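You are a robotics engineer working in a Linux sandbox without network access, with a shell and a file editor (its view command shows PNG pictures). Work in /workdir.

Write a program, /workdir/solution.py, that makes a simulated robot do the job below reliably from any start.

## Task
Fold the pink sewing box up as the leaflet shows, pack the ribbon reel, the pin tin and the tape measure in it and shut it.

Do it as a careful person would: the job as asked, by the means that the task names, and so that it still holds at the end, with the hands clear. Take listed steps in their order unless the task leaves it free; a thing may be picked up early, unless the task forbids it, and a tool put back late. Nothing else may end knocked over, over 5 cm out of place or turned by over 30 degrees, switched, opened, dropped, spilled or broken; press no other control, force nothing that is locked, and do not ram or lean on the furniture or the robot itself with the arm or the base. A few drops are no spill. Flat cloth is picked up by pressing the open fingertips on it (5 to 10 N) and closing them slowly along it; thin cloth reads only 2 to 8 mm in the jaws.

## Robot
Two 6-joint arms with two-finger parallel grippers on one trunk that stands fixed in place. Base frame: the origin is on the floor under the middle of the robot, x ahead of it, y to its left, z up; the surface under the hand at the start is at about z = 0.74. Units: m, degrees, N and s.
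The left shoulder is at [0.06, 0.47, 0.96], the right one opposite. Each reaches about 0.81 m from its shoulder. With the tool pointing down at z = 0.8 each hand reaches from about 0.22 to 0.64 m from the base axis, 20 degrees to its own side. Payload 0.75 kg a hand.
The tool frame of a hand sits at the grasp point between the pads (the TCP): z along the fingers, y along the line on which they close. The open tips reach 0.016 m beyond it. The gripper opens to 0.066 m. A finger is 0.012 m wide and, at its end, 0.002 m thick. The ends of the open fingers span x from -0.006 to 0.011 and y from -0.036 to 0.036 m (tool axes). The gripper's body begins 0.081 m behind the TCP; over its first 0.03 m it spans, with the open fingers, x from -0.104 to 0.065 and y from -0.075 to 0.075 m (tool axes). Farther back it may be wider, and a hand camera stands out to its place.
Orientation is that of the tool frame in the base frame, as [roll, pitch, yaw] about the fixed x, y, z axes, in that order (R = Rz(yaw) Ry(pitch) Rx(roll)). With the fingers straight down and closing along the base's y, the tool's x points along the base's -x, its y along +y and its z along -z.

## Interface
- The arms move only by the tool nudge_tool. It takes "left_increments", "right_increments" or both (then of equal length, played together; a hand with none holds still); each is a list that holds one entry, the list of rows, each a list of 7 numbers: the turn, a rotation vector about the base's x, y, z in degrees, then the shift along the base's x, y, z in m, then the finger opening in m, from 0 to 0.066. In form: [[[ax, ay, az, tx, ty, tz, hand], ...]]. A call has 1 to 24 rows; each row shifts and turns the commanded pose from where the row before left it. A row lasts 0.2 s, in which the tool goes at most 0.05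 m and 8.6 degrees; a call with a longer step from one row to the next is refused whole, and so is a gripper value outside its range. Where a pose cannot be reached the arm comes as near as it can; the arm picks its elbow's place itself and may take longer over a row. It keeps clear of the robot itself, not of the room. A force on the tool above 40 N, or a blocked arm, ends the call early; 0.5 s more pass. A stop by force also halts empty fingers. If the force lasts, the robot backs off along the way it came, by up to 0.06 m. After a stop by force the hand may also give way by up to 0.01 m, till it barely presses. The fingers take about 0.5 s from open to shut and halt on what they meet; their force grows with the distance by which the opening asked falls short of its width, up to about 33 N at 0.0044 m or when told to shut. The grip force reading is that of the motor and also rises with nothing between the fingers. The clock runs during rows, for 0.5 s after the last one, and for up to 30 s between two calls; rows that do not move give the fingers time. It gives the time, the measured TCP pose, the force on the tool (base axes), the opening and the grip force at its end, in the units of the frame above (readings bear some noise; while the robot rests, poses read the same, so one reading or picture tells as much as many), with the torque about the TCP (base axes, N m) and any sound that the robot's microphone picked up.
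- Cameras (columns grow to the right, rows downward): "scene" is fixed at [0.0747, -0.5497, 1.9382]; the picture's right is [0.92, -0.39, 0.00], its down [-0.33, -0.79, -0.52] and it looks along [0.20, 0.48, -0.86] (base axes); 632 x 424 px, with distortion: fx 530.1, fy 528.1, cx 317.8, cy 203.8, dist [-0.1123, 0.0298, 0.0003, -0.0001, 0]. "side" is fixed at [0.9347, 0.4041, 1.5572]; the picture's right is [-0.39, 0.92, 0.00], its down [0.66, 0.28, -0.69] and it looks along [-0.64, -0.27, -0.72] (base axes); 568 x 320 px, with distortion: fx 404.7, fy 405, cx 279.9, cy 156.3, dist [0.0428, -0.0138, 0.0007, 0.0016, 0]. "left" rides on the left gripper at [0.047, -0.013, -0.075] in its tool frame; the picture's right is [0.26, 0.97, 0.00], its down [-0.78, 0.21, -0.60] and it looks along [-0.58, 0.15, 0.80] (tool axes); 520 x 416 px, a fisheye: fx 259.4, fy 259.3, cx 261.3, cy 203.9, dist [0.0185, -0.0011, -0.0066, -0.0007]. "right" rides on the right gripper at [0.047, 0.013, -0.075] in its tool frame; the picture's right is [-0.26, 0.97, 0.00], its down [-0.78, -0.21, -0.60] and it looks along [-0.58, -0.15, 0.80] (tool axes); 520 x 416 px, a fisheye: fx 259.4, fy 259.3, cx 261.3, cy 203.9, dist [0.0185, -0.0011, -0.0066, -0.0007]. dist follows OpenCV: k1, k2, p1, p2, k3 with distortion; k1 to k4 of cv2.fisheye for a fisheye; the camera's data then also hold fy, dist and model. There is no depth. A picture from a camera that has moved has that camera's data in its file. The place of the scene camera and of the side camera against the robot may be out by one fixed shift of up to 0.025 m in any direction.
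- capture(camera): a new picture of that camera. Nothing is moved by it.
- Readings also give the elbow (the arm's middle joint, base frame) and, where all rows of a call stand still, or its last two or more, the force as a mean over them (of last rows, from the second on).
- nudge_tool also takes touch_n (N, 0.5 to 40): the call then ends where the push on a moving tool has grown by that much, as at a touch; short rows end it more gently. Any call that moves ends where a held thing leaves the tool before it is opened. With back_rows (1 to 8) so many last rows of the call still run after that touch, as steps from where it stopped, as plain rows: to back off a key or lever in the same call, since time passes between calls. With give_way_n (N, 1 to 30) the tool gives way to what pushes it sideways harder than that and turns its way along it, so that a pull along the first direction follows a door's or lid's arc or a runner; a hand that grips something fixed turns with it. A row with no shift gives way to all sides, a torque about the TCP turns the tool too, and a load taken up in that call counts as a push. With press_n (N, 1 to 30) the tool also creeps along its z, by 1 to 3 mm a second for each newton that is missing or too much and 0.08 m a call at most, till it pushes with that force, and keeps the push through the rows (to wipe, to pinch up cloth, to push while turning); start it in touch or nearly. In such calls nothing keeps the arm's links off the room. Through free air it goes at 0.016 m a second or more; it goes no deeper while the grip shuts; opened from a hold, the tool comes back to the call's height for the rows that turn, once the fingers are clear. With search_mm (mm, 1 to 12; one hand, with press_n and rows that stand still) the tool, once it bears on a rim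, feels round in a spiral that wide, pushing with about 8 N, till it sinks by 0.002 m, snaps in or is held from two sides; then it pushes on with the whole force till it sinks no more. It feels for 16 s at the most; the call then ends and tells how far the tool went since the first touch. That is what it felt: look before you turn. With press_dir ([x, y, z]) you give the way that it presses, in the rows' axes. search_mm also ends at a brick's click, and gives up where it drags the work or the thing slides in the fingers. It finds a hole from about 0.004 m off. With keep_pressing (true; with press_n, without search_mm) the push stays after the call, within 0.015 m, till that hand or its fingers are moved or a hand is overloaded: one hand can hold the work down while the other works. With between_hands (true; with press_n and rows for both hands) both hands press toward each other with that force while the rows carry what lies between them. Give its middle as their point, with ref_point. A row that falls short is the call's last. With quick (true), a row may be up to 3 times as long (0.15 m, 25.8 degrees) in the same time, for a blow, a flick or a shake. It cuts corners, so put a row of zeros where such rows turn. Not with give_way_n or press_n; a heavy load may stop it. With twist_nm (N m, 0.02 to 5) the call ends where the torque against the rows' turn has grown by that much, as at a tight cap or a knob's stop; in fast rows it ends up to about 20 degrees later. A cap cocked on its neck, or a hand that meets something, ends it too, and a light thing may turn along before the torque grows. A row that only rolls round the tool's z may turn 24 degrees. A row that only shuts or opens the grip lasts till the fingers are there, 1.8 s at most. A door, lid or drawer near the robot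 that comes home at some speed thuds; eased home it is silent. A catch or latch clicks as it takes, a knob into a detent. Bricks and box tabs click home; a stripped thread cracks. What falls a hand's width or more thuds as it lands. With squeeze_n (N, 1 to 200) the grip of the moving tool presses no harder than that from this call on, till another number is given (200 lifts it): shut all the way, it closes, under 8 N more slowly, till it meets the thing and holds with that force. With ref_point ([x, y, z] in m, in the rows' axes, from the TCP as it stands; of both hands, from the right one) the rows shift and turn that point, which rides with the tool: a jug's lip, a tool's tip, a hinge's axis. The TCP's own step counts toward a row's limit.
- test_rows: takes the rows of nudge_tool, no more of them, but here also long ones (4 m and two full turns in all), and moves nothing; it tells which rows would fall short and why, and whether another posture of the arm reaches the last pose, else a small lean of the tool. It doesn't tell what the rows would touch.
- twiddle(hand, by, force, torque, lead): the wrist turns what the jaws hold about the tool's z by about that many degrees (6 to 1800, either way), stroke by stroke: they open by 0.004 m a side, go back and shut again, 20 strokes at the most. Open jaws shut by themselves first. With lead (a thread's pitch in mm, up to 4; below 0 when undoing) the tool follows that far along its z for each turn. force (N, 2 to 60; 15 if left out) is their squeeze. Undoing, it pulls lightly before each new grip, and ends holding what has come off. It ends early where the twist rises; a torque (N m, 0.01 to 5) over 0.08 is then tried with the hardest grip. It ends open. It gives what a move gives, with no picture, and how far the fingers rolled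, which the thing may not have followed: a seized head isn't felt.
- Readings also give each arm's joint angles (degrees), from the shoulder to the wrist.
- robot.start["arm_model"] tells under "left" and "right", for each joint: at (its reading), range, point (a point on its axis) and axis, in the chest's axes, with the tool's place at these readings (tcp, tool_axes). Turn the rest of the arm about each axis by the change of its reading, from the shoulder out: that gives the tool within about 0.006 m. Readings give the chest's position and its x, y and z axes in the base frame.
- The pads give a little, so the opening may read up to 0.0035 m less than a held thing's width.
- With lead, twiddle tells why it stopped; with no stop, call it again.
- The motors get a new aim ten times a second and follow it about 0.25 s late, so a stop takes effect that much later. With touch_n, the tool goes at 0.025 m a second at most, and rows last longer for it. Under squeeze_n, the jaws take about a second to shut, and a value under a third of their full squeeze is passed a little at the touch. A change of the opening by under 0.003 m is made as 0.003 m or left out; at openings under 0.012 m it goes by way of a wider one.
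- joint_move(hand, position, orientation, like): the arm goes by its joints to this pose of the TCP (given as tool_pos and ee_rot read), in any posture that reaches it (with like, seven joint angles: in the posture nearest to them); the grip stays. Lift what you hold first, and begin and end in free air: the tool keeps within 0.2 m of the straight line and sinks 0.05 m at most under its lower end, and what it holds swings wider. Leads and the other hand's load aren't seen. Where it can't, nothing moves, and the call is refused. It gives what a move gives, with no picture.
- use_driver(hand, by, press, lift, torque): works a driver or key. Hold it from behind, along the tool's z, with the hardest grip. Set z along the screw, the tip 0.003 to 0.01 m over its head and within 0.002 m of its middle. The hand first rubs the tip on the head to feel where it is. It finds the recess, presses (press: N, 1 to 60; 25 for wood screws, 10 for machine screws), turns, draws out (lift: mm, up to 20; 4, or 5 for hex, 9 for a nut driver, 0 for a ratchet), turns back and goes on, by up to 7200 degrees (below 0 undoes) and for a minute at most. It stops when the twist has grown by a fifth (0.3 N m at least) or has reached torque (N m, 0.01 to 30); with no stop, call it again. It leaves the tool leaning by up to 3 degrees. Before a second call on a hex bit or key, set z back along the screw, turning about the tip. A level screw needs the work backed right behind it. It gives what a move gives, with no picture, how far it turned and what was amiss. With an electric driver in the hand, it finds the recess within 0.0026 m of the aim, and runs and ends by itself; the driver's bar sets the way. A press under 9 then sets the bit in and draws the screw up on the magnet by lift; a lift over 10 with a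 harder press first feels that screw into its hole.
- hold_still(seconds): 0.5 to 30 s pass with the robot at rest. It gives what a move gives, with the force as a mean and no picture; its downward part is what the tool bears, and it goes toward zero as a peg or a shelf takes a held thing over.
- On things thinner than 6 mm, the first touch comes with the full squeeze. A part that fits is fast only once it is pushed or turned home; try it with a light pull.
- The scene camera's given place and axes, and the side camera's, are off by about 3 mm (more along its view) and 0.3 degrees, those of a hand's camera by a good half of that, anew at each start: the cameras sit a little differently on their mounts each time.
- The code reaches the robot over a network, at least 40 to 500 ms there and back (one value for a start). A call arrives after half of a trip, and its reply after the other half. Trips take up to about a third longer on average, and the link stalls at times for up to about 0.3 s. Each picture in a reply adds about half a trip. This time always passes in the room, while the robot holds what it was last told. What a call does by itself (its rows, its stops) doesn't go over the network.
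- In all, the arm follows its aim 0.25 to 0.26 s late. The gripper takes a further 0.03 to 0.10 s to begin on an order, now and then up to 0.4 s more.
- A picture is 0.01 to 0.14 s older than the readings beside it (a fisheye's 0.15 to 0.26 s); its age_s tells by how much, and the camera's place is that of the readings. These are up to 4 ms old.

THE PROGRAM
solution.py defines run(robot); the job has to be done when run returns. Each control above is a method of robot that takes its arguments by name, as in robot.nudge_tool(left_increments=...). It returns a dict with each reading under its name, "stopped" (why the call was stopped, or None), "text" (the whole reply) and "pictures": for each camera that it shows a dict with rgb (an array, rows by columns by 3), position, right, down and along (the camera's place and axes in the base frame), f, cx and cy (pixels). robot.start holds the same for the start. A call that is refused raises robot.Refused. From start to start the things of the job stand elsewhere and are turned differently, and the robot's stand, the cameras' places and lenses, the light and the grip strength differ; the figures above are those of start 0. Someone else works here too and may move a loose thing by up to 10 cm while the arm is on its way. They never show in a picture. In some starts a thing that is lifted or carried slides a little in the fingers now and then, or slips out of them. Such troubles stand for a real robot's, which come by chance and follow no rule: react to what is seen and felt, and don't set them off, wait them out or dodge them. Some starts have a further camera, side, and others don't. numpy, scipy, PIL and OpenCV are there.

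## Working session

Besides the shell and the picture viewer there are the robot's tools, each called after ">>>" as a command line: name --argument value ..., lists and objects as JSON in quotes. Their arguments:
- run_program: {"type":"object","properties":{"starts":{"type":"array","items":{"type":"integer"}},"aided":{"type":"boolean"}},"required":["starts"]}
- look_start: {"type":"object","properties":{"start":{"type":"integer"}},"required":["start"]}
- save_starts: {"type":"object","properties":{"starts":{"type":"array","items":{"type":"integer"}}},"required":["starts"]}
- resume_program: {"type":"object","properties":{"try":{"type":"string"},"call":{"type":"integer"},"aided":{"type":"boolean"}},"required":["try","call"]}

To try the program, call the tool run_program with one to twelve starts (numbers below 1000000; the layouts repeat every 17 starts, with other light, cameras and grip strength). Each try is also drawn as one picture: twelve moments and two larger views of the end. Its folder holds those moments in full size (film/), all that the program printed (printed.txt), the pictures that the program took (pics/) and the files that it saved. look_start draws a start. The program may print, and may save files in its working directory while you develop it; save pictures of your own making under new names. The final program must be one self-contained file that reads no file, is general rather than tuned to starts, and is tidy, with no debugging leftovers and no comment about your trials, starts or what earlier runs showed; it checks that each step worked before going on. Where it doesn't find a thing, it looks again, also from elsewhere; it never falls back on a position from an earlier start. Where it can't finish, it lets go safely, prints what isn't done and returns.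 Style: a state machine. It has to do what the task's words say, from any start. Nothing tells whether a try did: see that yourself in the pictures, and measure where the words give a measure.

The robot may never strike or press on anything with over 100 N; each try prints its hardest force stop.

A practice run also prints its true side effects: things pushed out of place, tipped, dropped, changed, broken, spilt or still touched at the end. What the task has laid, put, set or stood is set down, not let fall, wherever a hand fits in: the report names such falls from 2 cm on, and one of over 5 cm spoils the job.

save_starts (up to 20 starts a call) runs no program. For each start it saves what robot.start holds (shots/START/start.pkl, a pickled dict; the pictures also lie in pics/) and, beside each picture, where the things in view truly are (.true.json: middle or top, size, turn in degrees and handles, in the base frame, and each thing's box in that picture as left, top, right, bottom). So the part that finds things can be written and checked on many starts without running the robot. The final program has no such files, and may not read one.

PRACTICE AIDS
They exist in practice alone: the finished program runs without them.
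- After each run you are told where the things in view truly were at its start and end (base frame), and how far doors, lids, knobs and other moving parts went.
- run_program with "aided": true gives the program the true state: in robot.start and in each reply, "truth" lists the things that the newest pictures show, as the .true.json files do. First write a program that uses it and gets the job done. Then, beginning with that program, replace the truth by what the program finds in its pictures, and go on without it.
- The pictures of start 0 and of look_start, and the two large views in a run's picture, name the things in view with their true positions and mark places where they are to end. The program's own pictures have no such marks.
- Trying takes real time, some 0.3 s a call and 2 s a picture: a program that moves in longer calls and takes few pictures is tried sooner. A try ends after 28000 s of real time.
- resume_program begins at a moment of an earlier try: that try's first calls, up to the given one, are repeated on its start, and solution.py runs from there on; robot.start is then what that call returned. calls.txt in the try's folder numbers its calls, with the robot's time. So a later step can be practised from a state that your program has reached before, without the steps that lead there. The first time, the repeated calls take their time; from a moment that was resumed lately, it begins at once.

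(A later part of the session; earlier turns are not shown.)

```bash
cd /workdir && sed -n 1,400p src/d_job.py
```

```text
# ---------------------------------------------------------------- the steps

EDGE_HAND = {FAR: 'left', NEAR: 'right'}
YAW_LEEWAY = 4.5
EAR_GOAL = {'back ear': 85, 'front ear': 74}
# Where each notion goes in the box, and the azimuth toward which the hand then leans.
BERTHS = {'ribbon reel': (43, -20, 195), 'pin tin': (-34, -25, 185), 'tape measure': (-10, 38, 235)}
CLOSED_FINGERS = np.array([(x * (6 + 21 * min(z / 57, 1)), y * (2 + 24 * min(z / 57, 1)), -z)
                           for z in range(0, 60, 2) for x in (-1, 1) for y in (-1, 0, 1)])


class Job(Bench):
    """Each state of the machine is a method. Card springs back, so creases are folded well past their goal."""

    def __init__(self, robot):
        super().__init__(robot)
        self.tries, self.done = Counter(), set()
        self.goal = self.settled = self.carried = None

    def calibrate(self):
        """Finds the flat blank and looks at it from several poses with both hands."""
        cameras = self.cameras = Cameras(self.rig)
        match, self.box = find_box([cameras.view(name) for name in cameras.fixed], Box((0.42, 0.15, 0)), 0.24, 50)
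        ahead = np.clip(self.box.place[0], 0.38, 0.44) - 0.4
        tour = {'left': [(0.36, 0.30, 0.24, 5, 120, -10), (0.36, 0.24, 0.16, 35, 110, 0),
                         (0.36, 0.18, 0.18, 25, 150, 50), (0.38, 0.28, 0.18, 20, 90, 170)],
                'right': [(0.36, -0.10, 0.22, 20, -120, 0), (0.36, -0.06, 0.14, 35, -115, -55),
                          (0.36, -0.16, 0.16, 35, -100, 30), (0.33, -0.20, 0.26, 10, -130, -10)]}
        aside = np.clip(self.box.place[1] - 0.13, 0, 0.1)
        for number, stops in enumerate(zip(*tour.values())):
            self.rig.move({hand: [dict(p=np.array([x + ahead, y + aside, TABLE + z]), R=WORLD.leaning(*lean), gap=OPEN)]
                           for hand, (x, y, z, *lean) in zip(tour, stops)}, step=0.04, turn=8, still=2)
            if number == 0:
                match, self.box = find_box([cameras.view(name) for name in (*HANDS, *cameras.fixed)], self.box, 0.15, 30)
                if match < 0.4:
                    raise Fault('the flat box was not found')
            for hand in HANDS:
                self.box = cameras.sight(hand, self.box)
        if not cameras.agree():
            raise Fault('the views of the flat box do not agree')
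        self.homes['box'] = self.box.place
        self.park(*HANDS)
        cameras.settle_fixed(self.box)

    def seek(self, names, middle, reach):
        """Looks for things round a place with the right hand, from other places too if it must."""
        missing = list(names)
        for aside, azimuth in (((0, 0), 200), ((0.08, 0.05), 240), ((-0.06, -0.06), 160), ((0, 0.15), 240)):
            target = np.array([*np.clip(middle[:2] + aside, (0.3, -0.45), (0.56, 0.12)), TABLE])
            self.travel({'right': self.vantage('right', target, azimuth - self.box.place[2], 0.33)})
            view = self.cameras.view('right')
            found = {name: find_thing(name, view, middle, reach) for name in missing}
            self.places.update({name: place for name, place in found.items() if place is not None})
            missing = [name for name in missing if found[name] is None]
            if not missing:
                return
        raise Fault(f'not found: {", ".join(missing)}')

    def survey(self):
        """Finds the notions and the tray that they lie on."""
        self.seek(NOTIONS, np.array([0.43, -0.25]), 0.26)
        self.seek(['tray'], np.mean([self.places[name] for name in NOTIONS], axis=0), 0.06)
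        self.homes['tray'] = self.places['tray']

    def station(self, step, *details):
        """Where both arms can work on the box in a step, and how many mm it needs free in front of its middle.

        The box keeps to the stretch of table where it was found.
        """
        x = self.homes['box'][0]
        if step in ('crease', 'side'):
            nearer, further = (0.04, 0.015) if details == (FAR,) else (0, 0.06)
            return np.array([np.clip(0.375, x - nearer, x + further), 0.125, 10]), 212
        if step in ('ears', 'square', 'kink', 'front', 'knee') and ('wrap',) not in self.done:
            return np.array([np.clip(0.385, x - 0.1, max(x + 0.012, 0.36)), 0.135, 3]), 228
        x = np.clip(0.4, x - 0.08, x + 0.04)
        return np.array([x, 0.05, np.interp(x, [0.32, 0.4], [0, 15])]), 160

    def crowding(self, place, front, tray):
        """How far the box would have to give way to the tray."""
        points = footprint('tray', tray)
        for shift in np.arange(0, 0.25, 0.005):
            u, v, _ = np.abs(Box(place + [0, shift, 0]).local(points)).T
            if not ((u < 100) & (v < front) | (u < 155) & (v < front - 55)).any():
                break
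        return np.array([0, shift, 0])

    def drag(self):
        """Drags the tray to its goal under the open fingertips of the right hand."""
        riding = ['tray'] + [name for name in NOTIONS if name not in self.packed]
        self.seek(riding, self.places['tray'], 0.15)
        tray, change = Box(self.places['tray']), (self.goal - self.places['tray']) * [1, 1, 0]

        def pose(v, tilt, turn):
            return tip_at(tray.at(0, v, TRAY_FLOOR / MM), tray.leaning(tilt, tray.toward('right') + turn),
                          0, 6 * (tilt > 0), gap=OPEN)

        options = [(0.05 * abs(v) + 0.1 * tilt + 0.01 * abs(turn), v, tilt, turn)
                   for v in (0, -42, 42, -85, 85) for tilt in (0, 10, 20, 30) for turn in range(-90, 91, 15)]
        way = pose(*self.room('right', skip=['tray']).choose(
            options, lambda *option: [pose(*option), shifted(pose(*option), change + 0.04 * UP)]))
        self.arrive('right', shifted(way, 0.03 * UP))
        self.tow('right', [way, shifted(way, change)])
        self.seek(riding, tray.place + change, 0.15)

    def clear(self):
        """Pushes the shut box off the place where the tray belongs."""
        way = (self.goal - self.box.place)[1] / MM + 8

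        def pose(tilt, v):
            return tip_at(self.box.at(0, v - 98, 22), self.box.leaning(tilt, -90), 0, -6, gap=OPEN)

        tilt, = self.room('right', skip=[*PANELS.keys() - {'base'}, *NOTIONS]).choose(
            [(0.1 * tilt, tilt) for tilt in range(28, 53, 4)], lambda tilt: [pose(tilt, -15), pose(tilt, way)])
        self.arrive('right', pose(tilt, -15))
        self.move('right', pose(tilt, way), pose(tilt, way - 20), step=0.008)
        self.box = self.box.moved([*self.box.at(0, way, 0)[:2], self.box.place[2]])
        self.places = {'tray': self.places['tray']}
        self.look()

    def slide(self):
        """Drags the box to its goal under the open fingertips of the left hand."""
        box, change = self.box, self.goal - self.box.place
        end, lag = box.moved(self.goal), np.clip(0.6 * change[2], -7, 7)  # the box turns less than the fingers
        spots = [(0, 0)] + [spot for spot in ((0, -60), (30, 200), (30, 290))
                            if abs(change[2]) > YAW_LEEWAY and min(box.at(*spot, 0)[0], end.at(*spot, 0)[0]) > 0.27]

        def pose(spot, tilt, turn, part):
            there = box.moved(box.place + part * change)
            lean = bearing(*(SHOULDER['left'] - box.at(*spot, 0))[:2]) - box.place[2] + turn + part * lag
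            return tip_at(there.at(*spot, CARD), there.leaning(tilt, lean), 0, 6 * (tilt > 0), gap=0.06)

        options = [(20 - 100 * length(end.at(*spot, 0) - box.at(*spot, 0)) + 0.1 * tilt + 0.04 * abs(turn), spot, tilt, turn)
                   for spot in spots for tilt in range(0, 46, 5) for turn in range(-60, 61, 15)]
        stance = self.room('left', skip=PANELS.keys() - {'base'}).choose(
            options, lambda *stance: [pose(*stance, part) for part in (0, 1)])
        self.park('right')
        self.arrive('left', shifted(pose(*stance, 0), 0.014 * UP))
        self.glance('left')
        self.tow('left', [pose(*stance, part) for part in np.linspace(0, 1, 5)])
        self.box = end
        self.look()

    def side_edge(self, k, track):
        self.park(EDGE_HAND[k])
        return Edge(self, EDGE_HAND[k], [(141 * k, v * k) for v in (20, 40, 60)], 90 - 90 * k, 16, track,
                    [(name, k) for name in ('side', 'front ear', 'back ear')])

    def crease(self, k):
        """Lifts edge k while the opposite side is held down. That side then stands a little off the table."""
        width = 232.5
        edge = self.side_edge(k, [(10, 0), (-28, 110)])
        self.hold_down(OTHER[edge.hand], [(-110 * k, edge.stance[0][1])], 0.008, edge.poses, 20)
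        edge.land()
        edge.bear_on(8)
        edge.move(*[edge.arc(width, angle, width, 8, step=0.005) for angle in (3, 7, 12)],
                  *[edge.arc(width, angle, width, 8, step=0.008) for angle in (16, 20, 24, 28)], dict(rows=8))
        edge.move(*[edge.arc(width, angle, width, 4, step=0.015) for angle in (22, 15, 8)],
                  edge.at(10, 28, force=SLACK), edge.at(10, 110), brace=0)
        self.lift_off(OTHER[edge.hand])
        self.look({('side', -k): 8})

    def side(self, k):
        """Slips a fingertip under a side and folds it over."""
        width, begin = SIDE_HEIGHT, self.box.angles['side', k]
        edge = self.side_edge(k, [(10, 0), (-45, 38), (-84, 18), (-23, 120)])
        spots = [(-k * u, -k * v) for u, v in ((0, 50), (25, 50), (10, 70), (25, 70), (45, 70))]
        self.hold_down(OTHER[edge.hand], spots, 0.03, edge.poses, 20, [{('side', k): angle} for angle in (90, 120, 150)])
        if begin < 45:
            edge.land()
            edge.move(edge.at(10, 0, force=-2 * UP), edge.at(-5, 0, step=0.003, force=-3 * edge.outward - UP), brace=3.5)
            edge.move(*[edge.arc(width, *stop, step=0.005) for stop in ((15, 43, 6, 2), (30, 41, 5, 3), (45, 38, 3, 3))])
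        else:
            self.arrive(edge.hand, edge.arc(width, begin - 25, 45, 0))
        edge.move(*[edge.arc(width, angle, 36, inward, 4, step=0.007)
                    for angle, inward in ((60, 2), (75, 1), (90, 0), (110, 0), (125, 0), (135, 0))], brace=2)
        for angle in range(141, 160, 3):
            s, z = edge.now()
            if bearing(s + width, z - CARD / 2) > 140 + 0.12 * edge.stance[2]:
                break
            edge.move(edge.arc(width, angle, 38, 0, 6, step=0.004), dict(rows=2))
        self.rig.wait(7)
        edge.move(*[edge.arc(width, angle, 38, 0, step=0.012) for angle in (140, 125, 100, 75, 60)],
                  edge.at(-23, 70), edge.at(-23, 110), brace=0)
        self.lift_off(OTHER[edge.hand])
        self.box = self.box.folded({('front ear', k): -8, ('back ear', k): -8})
        self.look({('side', k): 84})

    def on_ear(self, ear, angle, gap, *lean):
        """Waypoint with the outer fingertip, or both if they are closed, on the back of an ear that stands at the angle."""
        k, end, side = ear[1], np.sign(PANELS[ear][2][1]), PANELS[ear][0]
        box = self.box.folded({side: self.box.angles[side] - 3 * (angle > 90), ear: angle})
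        tool, axes = box.leaning(*lean), box.frame(ear)[1]
        outer = gap / 2 / MM * np.sign(k * tool[:, 1] @ box.axes[:, 0])
        height = np.interp(angle, [50, 90], [20, 30]) if gap else 30
        fingers = CLOSED_FINGERS[outer * CLOSED_FINGERS[:, 1] >= 0] @ tool.T @ axes
        depth = fingers[(k * fingers[:, 0] < 47 - height) & (end * fingers[:, 1] < 17), 2].max()
        return tip_at(box.on(ear, (91.5 + height) * k, 133.2 * end, -depth), tool, outer, gap=gap)

    def ear_stances(self, ear, hand):
        """Gaps and attitudes, with their costs. A flat back ear digs into the back wall unless it is pushed low down."""
        if hand == 'left' and self.box.angles[ear] < 40:
            return [(0.1 * tilt + max(10 - tilt * cos(abs(turn) + 20), 0), 0.06, tilt, 90 - 70 * ear[1] + turn, side - turn)
                    for tilt in range(0, 25, 4) for turn in range(-120, 121, 20) for side in (90, -90)]
        return [(0.1 * abs(tilt - 12) + 0.02 * abs(turn) + 0.01 * abs(roll), 0, tilt, self.box.toward(hand) + turn, roll)
                for tilt in range(0, 51, 5) for turn in range(-60, 61, 15) for roll in (0, 45, -45)]

    def ears(self, kind):
        """Sweeps the two ears at one end of the box inward."""
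        hand, end = ('left', 1) if kind == 'back ear' else ('right', -1)
        furthest = (153 if hand == 'left' else 142) + 4 * (self.tries['ears', kind] > 1)
        ears = [ear for ear in both(kind) if self.box.angles[ear] < EAR_GOAL[kind]]
        behind = {ear: self.box.angles[ear] - (20 if self.box.angles[ear] > 40 else 25) for ear in ears}
        stances, poses = {}, []
        self.park(hand)
        for ear in ears:
            def sweep(*stance):
                return [self.on_ear(ear, angle, *stance) for angle in (behind[ear], 60, furthest)]

            stances[ear] = self.room(hand, skip=[ear, PANELS[ear][0]]).choose(self.ear_stances(ear, hand), sweep)
            poses += sweep(*stances[ear])
        held = OTHER[hand] in self.busy
        if not held:
            spots = [(u, -end * v) for u, v in ((0, 45), (0, 60), (20, 45), (-20, 45), (0, 30), (-20, 75))]
            self.hold_down(OTHER[hand], spots, 0.04, poses, 18, [dict.fromkeys(ears, angle) for angle in (90, 120, 150)])
        for ear, stance in stances.items():
            begin = self.box.angles[ear]
            self.arrive(hand, self.on_ear(ear, behind[ear], *stance))
            self.move(hand, *[self.on_ear(ear, angle, *stance) for angle in np.linspace(begin, furthest, 11)], step=0.012)
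            self.rig.wait(6)
            back = [self.on_ear(ear, angle, *stance) for angle in np.linspace(furthest, 55, 5)]
            self.move(hand, *back, raised(back[-1], CLEAR))
        if not held:
            self.lift_off(OTHER[hand])
        self.look(dict.fromkeys(ears, 88))

    def square(self, k):
        """Pinches a side that leans out and sets it upright."""
        side = ('side', k)
        begin = self.box.angles[side]

        def pose(v, tilt, flip, angle, back=0, **more):
            return self.box.folded({side: angle}).pinch(side, 116 * k, v, -90 - k * (90 - tilt), flip, back, **more)

        options = [(0.1 * abs(tilt - 15) + 0.02 * abs(v), v, tilt, flip)
                   for v in (0, -30, 30) for tilt in range(0, 36, 5) for flip in (1, -1)]
        grip = self.room('left', skip=[side]).choose(options, lambda *grip: [pose(*grip, a, gap=0.035) for a in (begin, 96)])
        self.arrive('left', pose(*grip, begin, 40, gap=0.035))
        self.move('left', pose(*grip, begin), step=0.012)
        self.grip_card('left')
        self.move('left', pose(*grip, 96, force=-4 * UP, rows=3), still=3)
        self.move('left', pose(*grip, 88, force=SLACK), dict(gap=0.035, rows=3), pose(*grip, 88, 40))
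        self.look({side: 86})

    def front_edge(self):
        self.park('right')
        edge = Edge(self, 'right', [(0, -200.5), (-15, -200.5)], -90, 24, [(10, 0), (-20, 60), (-122, 84)],
                    FRONT + both('front ear'))
        self.hold_down('left', [(0, 20), (0, 40), (0, 60)], 0.04, edge.poses, 20)
        edge.land()
        return edge

    def kink(self):
        """Lifts the front edge by friction and pushes it in. The crease at the top of the front wall buckles."""
        width = 104
        edge = self.front_edge()
        edge.bear_on(10)
        edge.move(*[edge.arc(width, *stop, step=0.004) for stop in (
            (5, 104, 10), (10, 104, 9), (14, 104, 7), (17, 104, 6), (20.5, 103, 6), (24, 100.5, 5.5), (27, 97, 5))], dict(rows=4))
        edge.move(edge.arc(width, 18, 101, 4, step=0.006), edge.arc(width, 10, 104, 2, step=0.006),
                  edge.at(12, 20, force=SLACK), edge.at(12, 90), brace=0)
        self.lift_off('left')
        self.look({'top': 16})

    def front(self):
        """Slips a finger under the raised edge and lifts the front wall upright."""
        edge, angles = self.front_edge(), self.box.angles

        def under(front, strain, inward, **more):
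            box = self.box.folded({'front': front, 'top': angles['top'] + 12 * strain, 'inner': angles['inner'] + 8 * strain})
            _, v, z = box.local(box.on('inner', 0, -200.5, 0))
            slope = max(90 - edge.stance[1], sum(box.angles[name] for name in FRONT))
            return edge.at(-200.5 - v - 17 * cos(slope), max(z - 17 * sin(slope), 0), force=edge.push(front, inward, 2), **more)

        edge.move(edge.at(-8, 0, step=0.003, force=-edge.outward - UP))
        edge.move(under(0, 0.5, 2, step=0.005), under(12, 1, 2, step=0.005),
                  *[under(front, 1, 0, step=0.01) for front in (30, 50, 70, 87)], dict(rows=10))
        edge.move(*[under(*stop, 0, step=0.02) for stop in ((70, 0.5), (50, 0), (30, 0))], edge.at(0, 60, force=SLACK))
        self.lift_off('left')
        self.look({'front': 46, 'top': angles['top']})

    def knee(self):
        """Pinches the inner wall and bends it over. Bearing down on the raised wall puts the bend in the outer crease."""
        behind, spot = self.box.axes[:, 1], self.box.local(self.box.on('inner', 0, -185))
        low = np.degrees(np.arcsin(np.clip((spot[2] - 40) / 49.2, 0.3, 0.9)))

        def bent(front, slope):
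            inner = min((slope - front) / 2, 17)
            return self.box.folded({'front': front, 'top': slope - front - inner, 'inner': inner})

        def pose(u, tilt, flip, front, slope, push, lift, back=0, **more):
            way = bent(front, slope).pinch('inner', u, -185, 90 - tilt, flip, back, **more)
            return shifted(way, (push * behind + lift * UP) * MM)

        # The slopes of the front wall and of the inner wall, and how many mm the hand is behind and above its place.
        astride = (low, 90, spot[1] - self.box.local(bent(low, 90).on('inner', 0, -185))[1] + 4, 0)
        rise = [(low, 90, 3, 0), (62, 98, 3, 5), (76, 114, 3, 5), (82, 124, 3, 5)]
        fall = [(78, 126, 3, 2), (60, 127, 3, 2), (40, 127, 6, 2), (12, 126, 9, 2)]
        options = [(0.25 * tilt + 0.2 * abs(u - 0.3 * tilt), u, tilt, flip)
                   for u in (-10, 0, 10) for tilt in range(0, 41, 5) for flip in (1, -1)]
        grip = self.room('left', skip=FRONT).choose(options, lambda *grip: [
            pose(*grip, *astride, gap=0.06), *[pose(*grip, *stop, gap=0) for stop in rise + fall]])
        self.arrive('left', pose(*grip, *astride, 25, gap=0.06))
        self.move('left', pose(*grip, *astride), pose(*grip, *rise[0]), step=0.01)
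        self.grip_card('left')
        self.move('left', *[pose(*grip, *stop) for stop in rise], step=0.008, turn=4, still=1)
        for stop, newtons in zip(fall, (7, 7, 3, 3)):
            self.move('left', pose(*grip, *stop, force=2 * behind - newtons * UP, rows=3), step=0.008, turn=4)
        self.move('left', dict(rows=12), pose(*grip, 16, 110, 9, 0, force=SLACK), pose(*grip, 28, 90, 9, 0),
                  dict(gap=0.04, rows=3), pose(*grip, 28, 90, 9, 0, 30))
        self.box = self.box.moved([*self.box.at(0, 9, 0)[:2], self.box.place[2]]).folded({'inner': 6})
        self.look({'front': 28, 'top': 55})

    def wrap(self):
        """Folds the front wall over the ears between the open fingers, and presses the tabs into their slots."""
        def pose(flattest, tilt, u, angle, height, out, gap, **more):
            spot = self.box.local(self.box.folded({'front': angle}).on('front', u, -96.5 - height, 0))
            way = self.on_front_wall(tilt, *spot, min(out, flattest), gap=gap * MM, **more)
            across = way['R'][:, 1]
            return shifted(way, gap / 2 * MM * across * np.sign(across @ self.box.axes[:, 1]))

        # The front wall's angle, the outer fingertip's way up it, the hand's lean and the gap.
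        astride = [(15, 72, 55, 44), (22, 50, 55, 44), (35, 41, 55, 44)]
        upright = [(55, 39, 55, 44), (72, 39, 55, 46), (86, 39, 52, 56)]
        over = [(86, 39, 38, 46), (86, 39, 15, 37), (86, 37, 2, 34), (87, 30, 2, 32)]
        down = [(89, 20, 2, 30), (90, 7, 2, 30)]

        def poses(*stance):
            return [pose(*stance, *stop) for stop in astride + upright + over + down]

        options = [(0.3 * (55 - flattest) + 0.1 * abs(tilt - 15) + 0.05 * abs(u), flattest, tilt, u)
                   for flattest in (55, 51, 47) for tilt in range(0, 41, 5) for u in (0, -20)]
        stance = self.room('right', skip=FRONT + both('front ear')).choose(options, poses)
        self.hold_down('left', [(0, 55), (0, 70), (20, 70), (0, 82)], 0.03, poses(*stance), 12)
        first, inward = pose(*stance, *astride[0]), self.box.axes[:, 1]
        self.arrive('right', shifted(first, -0.02 * first['R'][:, 2]))
        for part, force in ((astride, SLACK), (upright, 3 * inward), (over, inward - 6 * UP), (down, inward - 6 * UP)):
            self.move('right', *[pose(*stance, *stop, force=force) for stop in part], step=0.007, turn=4, still=2)
            if part is over and self.arms['right'].error()[2] > 0.014:
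                raise Fault('the inner wall did not turn over')
        self.clench(*stance[1:], pose(*stance, *down[-1], force=-3 * UP, step=0.004))
        self.press_tabs(*stance[1:])
        self.lift_off('left')
        self.box = self.box.folded(dict.fromkeys(FRONT + both('side') + both('front ear'), 90))
        self.look()

    def clench(self, tilt, u, low):
        """Squeezes the inner wall against the front wall at its foot."""
        for attempt in range(5):
            if attempt:
                self.move('right', dict(gap=0.03, rows=2), low, still=1)
            for newtons in (4, 7, 10):
                if self.tips('right', 0, 6)[2] - self.touch['right'] > 11:
                    self.move('right', dict(afresh=True, force=-newtons * UP), still=2)
            z = self.tips('right', 0, 6)[2] - self.touch['right']
            self.move('right', self.on_front_wall(tilt, u, -90, z, 2, gap=0.012, rows=3, force=SLACK), dict(gap=0), still=4)
            if 0.006 < self.rig.opening('right') < 0.0098:
                return
            if self.rig.opening('right') > 0.0135:
                self.move('right', self.on_front_wall(tilt, u, -91, z, 9), turn=2, still=3)
        raise Fault('the inner wall did not come home')

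    def press_tabs(self, tilt, u):
        """Slides a light pinch down the wall until the tabs click, and keeps hold of the wall."""
        spot = tilt, u, self.tips('right', 0, 6)[1]
        for squeeze in (12, 16, 9, 20):
            self.move('right', dict(gap=0.02, rows=2, force=SLACK), self.on_front_wall(*spot, 24), still=1, squeeze_n=200)
            self.grip_card('right')
            self.move('right', dict(gap=0, rows=3, force=-4 * UP), self.on_front_wall(*spot, 5, force=-16 * UP),
                      step=0.003, still=5, squeeze_n=squeeze)
            self.ease('right')
            if self.rig.clicks:
                break
        else:
            raise Fault('the tabs did not click home')
        self.move('right', dict(gap=0.025, rows=2, force=SLACK), squeeze_n=200)
        self.go('right', self.on_front_wall(*spot, 18))
        self.busy.add('right')
        self.grip_card('right')
        self.move('right', dict(force=-8 * UP, rows=2))

    def back(self):
        """Tips the box so that a finger gets under the flap, and lifts lid and back wall upright."""
        width = 274
        self.steady()
        edge = Edge(self, 'left', [(0, 370.5), (25, 370.5), (50, 370.5)], 90, 36,
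                    [(15, 22), (-26, 22), (-80, 195), (-280, 255)], LID)
        (place, tool), pivot = self.arms['right'].pose(), self.box.at(0, -98, 0)
        tip = about(self.box.axes[:, 0], 7.5)
        self.move('right', dict(p=pivot + tip @ (place - pivot), R=tip @ tool, force=-3 * UP), turn=3, still=1)
```

```bash
cd /workdir && sed -n 400,760p src/d_job.py
```

```text
        self.move('right', dict(p=pivot + tip @ (place - pivot), R=tip @ tool, force=-3 * UP), turn=3, still=1)
        self.arrive('left', edge.at(14, 22), CLEAR + 0.04)
        edge.move(edge.at(-26, 22, step=0.01))
        self.rig.move({'left': [edge.ramp(width, angle, 20, 2, rows=3) for angle in (18, 24, 30)],
                       'right': [dict(p=place, R=tool, rows=7, force=-8 * UP)]})
        edge.move(*[edge.ramp(width, angle, 20, 1) for angle in np.linspace(40, 106, 8)], dict(rows=18))
        edge.move(*[edge.ramp(width, angle, 20, 0, step=0.035) for angle in (90, 75, 60, 45)],
                  edge.at(-55, 185, force=SLACK), edge.at(-70, 280))
        self.look({'back': 39, 'lid': 8})

    def wing(self, k):
        """Pinches a wing of the lid and twists it over, with a second grip if one cannot go all the way."""
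        wing, slant, furthest = ('wing', k), 36, 151
        self.steady()
        angles = self.box.angles
        begin = angles[wing]

        def pose(turn, flip, angle, lift=0, back=0, **more):
            box = self.box.folded({wing: angle, 'back': angles['back'] + lift})
            return box.pinch(wing, 114 * k, 296, -90 - k * turn, flip, back, **more)

        def twist(turn, flip, lift, first, last, **more):
            """The lid is lifted meanwhile, so that the wrist need not pass through its straight posture."""
            return [pose(turn, flip, angle, lift * np.clip((angle - begin) / 20, 0, 1), **more)
                    for angle in np.linspace(first, last, int(abs(last - first) / 16) + 2)]

        def poses(turn, flip, lift):
            return ([pose(turn, flip, begin, 0, back, gap=0.05) for back in (35, 0)]
                    + twist(turn, flip, lift, begin, 100, gap=0.01) + twist(slant, flip, lift, 55, furthest, gap=0.01))

        options = [(2 * (turn < slant) + 0.2 * (slant - turn) + 0.2 * abs(lift), turn, flip, lift)
                   for turn in range(0, slant + 1, 6) for flip in (1, -1) for lift in (0, 6, -6, 12, -12)]
        turn, flip, lift = self.room('left', skip=LID).choose(options, poses)
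        self.arrive('left', pose(turn, flip, begin, 0, 35, gap=0.05))
        self.go('left', pose(turn, flip, begin), step=0.015)
        self.grip_card('left')
        if turn < slant:
            self.move('left', *twist(turn, flip, lift, begin, 100), turn=7)
            self.go('left', pose(turn, flip, 80, lift), pose(turn, flip, 55), dict(gap=0.022, rows=2), pose(slant, flip, 55))
            self.grip_card('left')
            begin = 55
        self.move('left', *twist(slant, flip, lift, begin, 130), *twist(slant, flip, lift, 140, furthest, rows=4), turn=7)
        self.rig.wait(5)
        self.move('left', *twist(slant, flip, lift, furthest, 100), pose(slant, flip, 88),
                  dict(gap=0.02, rows=3), pose(slant, flip, 88, 0, 40), turn=8)
        self.look({wing: 86, 'flap': angles['flap'] - 5})

    def flap(self):
        """Pinches the flap and twists it over. It stays short of square, so that its spring holds the lid shut."""
        self.steady()
        angles, furthest = self.box.angles, 122

        def pose(flip, lowest, angle, part, back=0, **more):
            box = self.box.folded({'flap': angle, 'back': angles['back'] + part * (lowest - angles['back']),
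                                   'lid': angles['lid'] + 3 * part})
            return box.pinch('flap', 0, 354, -90, flip, back, **more)

        def twist(*grip, **more):
            return [pose(*grip, angles['flap'] + part * (furthest - angles['flap']), part, **more)
                    for part in np.linspace(0, 1, 9)]

        options = [(0.1 * abs(lowest - 22) + (flip > 0), flip, lowest) for lowest in range(10, 40, 4) for flip in (1, -1)]
        grip = self.room('left', skip=LID).choose(
            options, lambda *grip: [pose(*grip, angles['flap'], 0, 35, gap=0.05)] + twist(*grip, gap=0.01)[::2])
        self.arrive('left', pose(*grip, angles['flap'], 0, 35, gap=0.05))
        self.go('left', twist(*grip)[0], step=0.015)
        self.grip_card('left')
        self.move('left', *twist(*grip), dict(rows=15), turn=7)
        self.move('left', pose(*grip, 98, 0.5), pose(*grip, 72, 0), dict(gap=0.02, rows=3), pose(*grip, 72, 0, 35), turn=8)
        self.look({'flap': 70, 'back': angles['back']})

    def plan_carry(self, name):
        """The grasp of a notion, the place in the box that it goes to, and the hand's pose there."""
        place, width = self.places[name], NOTIONS[name]
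        inside = np.abs(self.box.local(np.array([*place[:2], TABLE]))).max() < 90
        on_tray = np.linalg.norm(footprint('tray', self.places['tray'])[:, :2] - place[:2], axis=1).min() < 0.01
        floor = CARD * MM if inside else TRAY_FLOOR * on_tray
        height = (5 + 0.7 * self.touch['right']) * MM
        others = cKDTree(np.reshape([point[:2] for other in self.packed
                                     for point in footprint(other, self.places[other])], (-1, 2)))
        toward = bearing(*(SHOULDER['right'][:2] - place[:2]))
        round_one = len(THINGS[name][2]) == 1
        leans = toward + np.arange(-90, 91, 30) if round_one else place[2] + np.array([0, 180])

        def grasp(lean, tilt):
            return dict(p=np.array([*place[:2], TABLE + floor + height]), R=WORLD.leaning(tilt, lean), gap=OPEN)

        def drop(u, v, lean, tilt):
            return dict(p=self.box.at(u, v, CARD) + height * UP, R=self.box.leaning(tilt, lean), gap=width + 0.01)

        def berth(u, v, lean):
            return np.array([*self.box.at(u, v, 0)[:2], self.box.place[2] + lean])

        def fits(*spot):
            """Whether it lies clear there of the other notions and of the way of the wings and the flap."""
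            points = footprint(name, berth(*spot))
            u, v, _ = self.box.local(points).T
            return np.abs(u).max() < 78 and -60 < v.min() and v.max() < 82 and others.query(points[:, :2])[0].min() > 0.004

        def poses(lean, tilt, *spot):
            return [shifted(way, rise * UP) for way in (drop(*spot, tilt), grasp(lean, tilt)) for rise in (0, 0.065)]

        spots = [(5 * (owner != name) + 0.15 * np.hypot(du, dv) + 0.04 * abs(turn), u + du, v + dv, facing + turn)
                 for owner, (u, v, facing) in BERTHS.items()
                 for du in (0, -6, 6) for dv in (0, -6, 8) for turn in range(-45, 31, 15)]
        options = [(cost + 0.1 * abs(tilt - 12) + 1 - cos(lean - toward), lean, tilt, *spot)
                   for cost, *spot in spots if fits(*spot) for tilt in range(0, 37, 4) for lean in leans]
        lean, tilt, *spot = self.room('right', skip=[name, 'tray']).choose(options, poses, 7)
        return grasp(lean, tilt), berth(*spot), drop(*spot, tilt)

    def pack(self, name):
        """Takes a notion and sets it down in the box."""
        width = NOTIONS[name]
        if 'right' in self.busy:
            self.let_go('right')
        self.park('left')
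        self.seek([name], self.places[name], 0.14 if self.tries['pack', name] == 1 else 0.4)
        for _ in range(4):
            self.arrive('right', shifted(self.plan_carry(name)[0], 0.06 * UP))
            before, seen = self.places[name], find_thing(name, self.cameras.view('right'), self.places[name], 0.12)
            if seen is None:
                raise Fault(f'the {name} is not where it was')
            self.places[name] = seen
            if length(seen[:2] - before[:2]) < 0.012:
                break
        grasp, berth, drop = self.plan_carry(name)
        self.go('right', shifted(grasp, 0.025 * UP), step=0.015)
        self.move('right', grasp, step=0.006, still=1)
        if self.arms['right'].error()[2] > 0.007:
            raise Fault(f'the fingers did not get down beside the {name}')
        self.move('right', dict(gap=0), still=2, squeeze_n=22)

        def check_grip():
            if not -0.008 < self.rig.opening('right') - width < 0.008:
                raise Fault(f'the {name} is not in the hand')

        check_grip()
        self.carried = grasp = dict(grasp, gap=0)
        drop = dict(drop, gap=0)
        self.move('right', shifted(grasp, 0.012 * UP, step=0.006), shifted(grasp, 0.035 * UP), step=0.012, laden=True)
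        check_grip()
        arm, path = self.arms['right'], []
        postures = np.linspace(*[arm.solve(way['p'] + 0.05 * UP, way['R']) for way in (grasp, drop)], 16)
        for q, place in zip(postures, np.linspace(grasp['p'], drop['p'], 16)):
            place[2] = drop['p'][2] + np.interp(np.abs(self.box.local(place)).max(), [165, 215], [0.066, 0.036])
            path.append(dict(p=place, R=arm.pose(q)[1]))
        self.move('right', *path, laden=True)
        self.carried = drop
        self.go('right', shifted(drop, 0.012 * UP), step=0.015, laden=True)
        self.move('right', shifted(drop, -0.002 * UP, force=-2 * UP), step=0.004, still=2, laden=True)
        check_grip()
        self.move('right', dict(gap=width + 0.01, force=SLACK), still=2, squeeze_n=200)
        self.carried, self.places[name] = None, berth
        self.lift_off('right')
        seen = find_thing(name, self.cameras.view('right'), berth, 0.03)
        if seen is not None:
            self.places[name] = seen
        if seen is None or length(seen[:2] - berth[:2]) > 0.02:
            raise Fault(f'the {name} is not in its place')
        self.packed.append(name)

    def athwart(self, out, tilt):
        """Attitude that closes along v, the wrist leaning out toward the lid's side and tilted toward the robot."""
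        return about(-self.box.axes[:, 0], out) @ self.box.leaning(tilt, 180)

    def shut(self):
        """The left hand pushes the lid over while the right one bears on the front wall."""
        if 'right' in self.busy:
            self.let_go('right')
        self.look()
        spring, ajar = self.box.angles['lid'], 66
        begin = self.box.angles['back'] + spring

        def push(u, out, tilt, angle, **more):
            back = min(angle - spring, 90)
            box = self.box.folded({'back': back, 'lid': angle - back})
            if angle < 113 - out:
                point = box.on('lid', u, 329, 0) - 0.025 * box.axes @ [0, sin(out - 23), cos(out - 23)]
            else:
                point = box.on('lid', u, np.interp(angle, [100, 150], [304, 246]), 0)
            return tip_at(point + 0.002 * box.axes[:, 1], self.athwart(out, tilt), 0, 6 * (tilt > 0), gap=0, **more)

        def pushes(*stance):
            return [push(*stance, angle) for angle in (begin - 8, max(begin, 90), max(begin, 120), 90 + ajar)]

        def stop(u, out, tilt):
            point = self.box.at(u, -92.5, 53 + self.touch['right'])
            return tip_at(point, self.athwart(-out, tilt), 0, 6 * (tilt > 0), gap=0)

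        options = [(0.2 * abs(out - 42) + 0.05 * abs(tilt - 15) + 0.03 * u, u, out, tilt)
                   for u in (0, 20, 40) for out in (36, 42, 48) for tilt in range(0, 41, 5)]
        stance = self.room('left', skip=LID).choose(options, pushes)
        options = [(0.2 * abs(out - 48) + 0.03 * abs(tilt - 10) - 0.03 * u, u, out, tilt)
                   for u in (0, -20) for out in (44, 48, 52) for tilt in range(0, 41, 5)]
        way = stop(*self.room('right', pushes(*stance)[2:], FRONT + both('front ear')).choose(
            options, lambda *option: [stop(*option)]))
        behind = self.box.axes[:, 1]
        self.arrive('left', shifted(push(*stance, begin - 3), 0.03 * behind))
        self.arrive('right', shifted(way, 0.012 * UP))
        self.move('right', dict(way, step=0.004), dict(force=-14 * UP, rows=2), still=1)
        self.move('left', *[push(*stance, angle) for angle in np.linspace(begin - 3, 90 + ajar, 24)], step=0.015, still=1)
        if length(self.arms['left'].error()) > 0.01:
            raise Fault('the wings did not go in')
        self.box = self.box.folded({'back': 90, 'lid': ajar})
        self.tuck(stance[2])
        self.box = self.box.folded({'lid': 90, 'flap': 90})
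        self.look({'lid': 90})

    def tuck(self, left_tilt):
        """The right hand takes the lid's front corner between its fingers, bends the flap in and presses it home."""
        box, behind, lift = self.box, self.box.axes[:, 1], self.touch['right'] * MM * UP
        ajar = box.angles['lid']

        def on_lid(lid):
            return box.folded({'lid': lid}).on('lid', 0, 307, -0.5) + lift

        def on_flap(lid, flap):
            return box.folded({'lid': lid, 'flap': flap}).on('flap', 0, 354, 0) + lift

        def wide(tilt, lid, **more):
            tool = self.athwart(-16, tilt)
            return tip_at(on_lid(lid), tool, OPEN / 2 / MM * np.sign(tool[:, 1] @ behind), 6 * (tilt > 0), gap=OPEN, **more)

        def span(tilt, upper, lower, **more):
            tool = self.athwart(-bearing((upper - lower) @ behind, upper[2] - lower[2]), tilt)
            return tip_at((upper + lower) / 2, tool, 0, 6 * (tilt > 0), gap=length(upper - lower), **more)

        def backstop(v, z):
            return tip_at(box.at(0, v, z), self.athwart(22, left_tilt), 0, 6 * (left_tilt > 0))

        tilt, = self.room('right', [self.arms['left'].waypoint()], LID).choose(
            [(0.05 * tilt, tilt) for tilt in range(0, 51, 5)],
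            lambda tilt: [shifted(wide(tilt, ajar - 8), -0.05 * behind), wide(tilt, ajar - 8), wide(tilt, ajar + 4)])
        here, ready = self.arms['right'].waypoint(), wide(tilt, ajar - 5)
        self.move('right', dict(force=SLACK, rows=2), shifted(here, -0.05 * here['R'][:, 2]),
                  shifted(ready, 0.02 * UP - 0.05 * behind), shifted(ready, 0.01 * UP), ready,
                  wide(tilt, ajar + 4, step=0.008), still=1)
        self.go('left', shifted(self.arms['left'].waypoint(), 0.025 * UP), backstop(130, 80), backstop(125, 32),
                dict(backstop(101, 32), step=0.008))
        bends = [span(tilt, on_lid(ajar + 4), on_flap(ajar + 4, flap), force=newtons * behind)
                 for flap, newtons in ((box.angles['flap'], 0), (88, 2), (108, 4))]
        self.rig.move({'right': bends, 'left': [dict(force=-4 * behind, rows=8)]}, step=0.005, turn=4, still=1)
        self.move('right', *[span(tilt, on_lid(lid), on_flap(lid, 108)) for lid in (74, 78, 82.5)], step=0.006, still=1)
        outside = box.at(0, -108, 56) + lift
        self.rig.move({'right': [span(tilt, on_lid(83), outside, force=SLACK, rows=3),
                                 span(tilt, on_lid(90), outside, force=-6 * UP, step=0.004), dict(force=-12 * UP, rows=2)],
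                       'left': [dict(force=SLACK, rows=3)]}, still=15)
        self.move('left', backstop(125, 40))
        self.lift_off('right')

    def recover(self):
        """Sets down what is carried, takes both hands off the work and looks at it afresh."""
        carried, self.carried, self.settled = self.carried, None, None
        if carried and self.rig.opening('right') > 0.01:
            self.move('right', *self.route('right', carried)[:2], dict(carried, step=0.008))
        for hand in HANDS:
            self.let_go(hand)
        if ('calibrate',) in self.done:
            self.look()


# ---------------------------------------------------------------- the state machine

MOST_TRIES = {'slide': 14, 'recover': 12, 'pack': 6}


def next_step(job):
    """The first step of the leaflet that is still to do, judged by what was last seen; None when all are done."""
    def wanting(state, angle, needed, wished):
        """Whether a crease falls short: of what is needed, or after one try of what is wished."""
        return angle < needed or angle < wished and job.tries[state] < 2

    for state in (('calibrate',), ('survey',)):
        if state not in job.done:
            return state
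    angles = job.box.angles
    if ('wrap',) not in job.done:
        for k in (NEAR, FAR):
            if ('crease', k) not in job.done:
                return 'crease', k
        for k in (FAR, NEAR):
            if angles['front ear', k] < 50 and angles['back ear', k] < 50 and wanting(('side', k), angles['side', k], 70, 78):
                return 'side', k
        for kind, goal in EAR_GOAL.items():
            if angles['front'] < 15 and wanting(('ears', kind), min(angles[ear] for ear in both(kind)), 65, goal):
                return 'ears', kind
        for k in (FAR, NEAR):
            if angles['front'] < 15 and angles['side', k] < 82 and not job.tries['square', k]:
                return 'square', k
        if angles['front'] < 15 and wanting(('kink',), 2 * angles['front'] + angles['top'] + angles['inner'], 7, 11):
            return ('kink',)
        if angles['top'] + angles['inner'] < 38:
            return ('knee',) if angles['front'] > 28 else ('front',)
        return ('wrap',)
    if angles['back'] + angles['lid'] < 28:
        if wanting(('ears', 'back ear'), min(angles[ear] for ear in both('back ear')), 78, EAR_GOAL['back ear']):
            return 'ears', 'back ear'
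        return ('back',)
    if angles['back'] + angles['lid'] < 80:
        for k in (FAR, NEAR):
            if angles['flap'] < 30 and wanting(('wing', k), angles['wing', k], 70, 80):
                return 'wing', k
        if angles['flap'] < 45:
            return ('flap',)
    for name in NOTIONS:
        if name not in job.packed:
            return 'pack', name
    return ('shut',) if angles['back'] + angles['lid'] < 175 else None


def next_state(job):
    """The next step, or first a move of the tray or the box that makes room for it; last, the tray goes back."""
    state = next_step(job)
    if ('survey',) not in job.done:
        return state
    tray, home = job.places['tray'], job.homes['tray']
    if state is None:
        if length((tray - home)[:2]) < 0.02 or ('drag',) not in job.done:
            return None
        shift = job.crowding(job.box.place, 102, home)
        job.goal = job.box.place + shift if shift.any() else home
        return ('clear',) if shift.any() else ('drag',)
    if ('wrap',) in job.done:
        return state
    shift = np.max([job.crowding(*job.station(step), tray) for step in ('side', 'front', 'wrap')], axis=0)
    if shift[1] > 0.032:
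        job.goal = tray - shift + [0, 0.01, 0]
        return ('drag',)
    place, front = job.station(*state)
    job.goal = place + job.crowding(place, front, tray)
    miss = job.goal - job.box.place
    leeway = 1.6 if np.array_equal(job.goal, job.settled) else 1
    under_stand = state == ('wrap',) and job.box.cloud()[:, 0].min() < STAND_EDGE + 0.008
    if length(miss[:2]) > 0.014 * leeway or abs(miss[2]) > YAW_LEEWAY * leeway or under_stand:
        job.settled = None
        return ('slide',)
    job.settled = job.goal
    return state


def run(robot):
    job = Job(robot)
    state, stuck = next_state(job), None
    while state is not None:
        job.tries[state] += 1
        if job.tries[state] > MOST_TRIES.get(state[0], 4):
            state, stuck = ('recover',), next_state(job) or state
        step, *details = state
        try:
            getattr(job, step)(*details)
            job.done.add(state)
            state = next_state(job)
        except Fault as fault:
            print(f'{step}: {fault}')
            state = ('recover',)
        if stuck:
            print('Not finished. This step and those after it are not done:', *stuck)
            return
    print('The box is folded, packed and shut.')
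```

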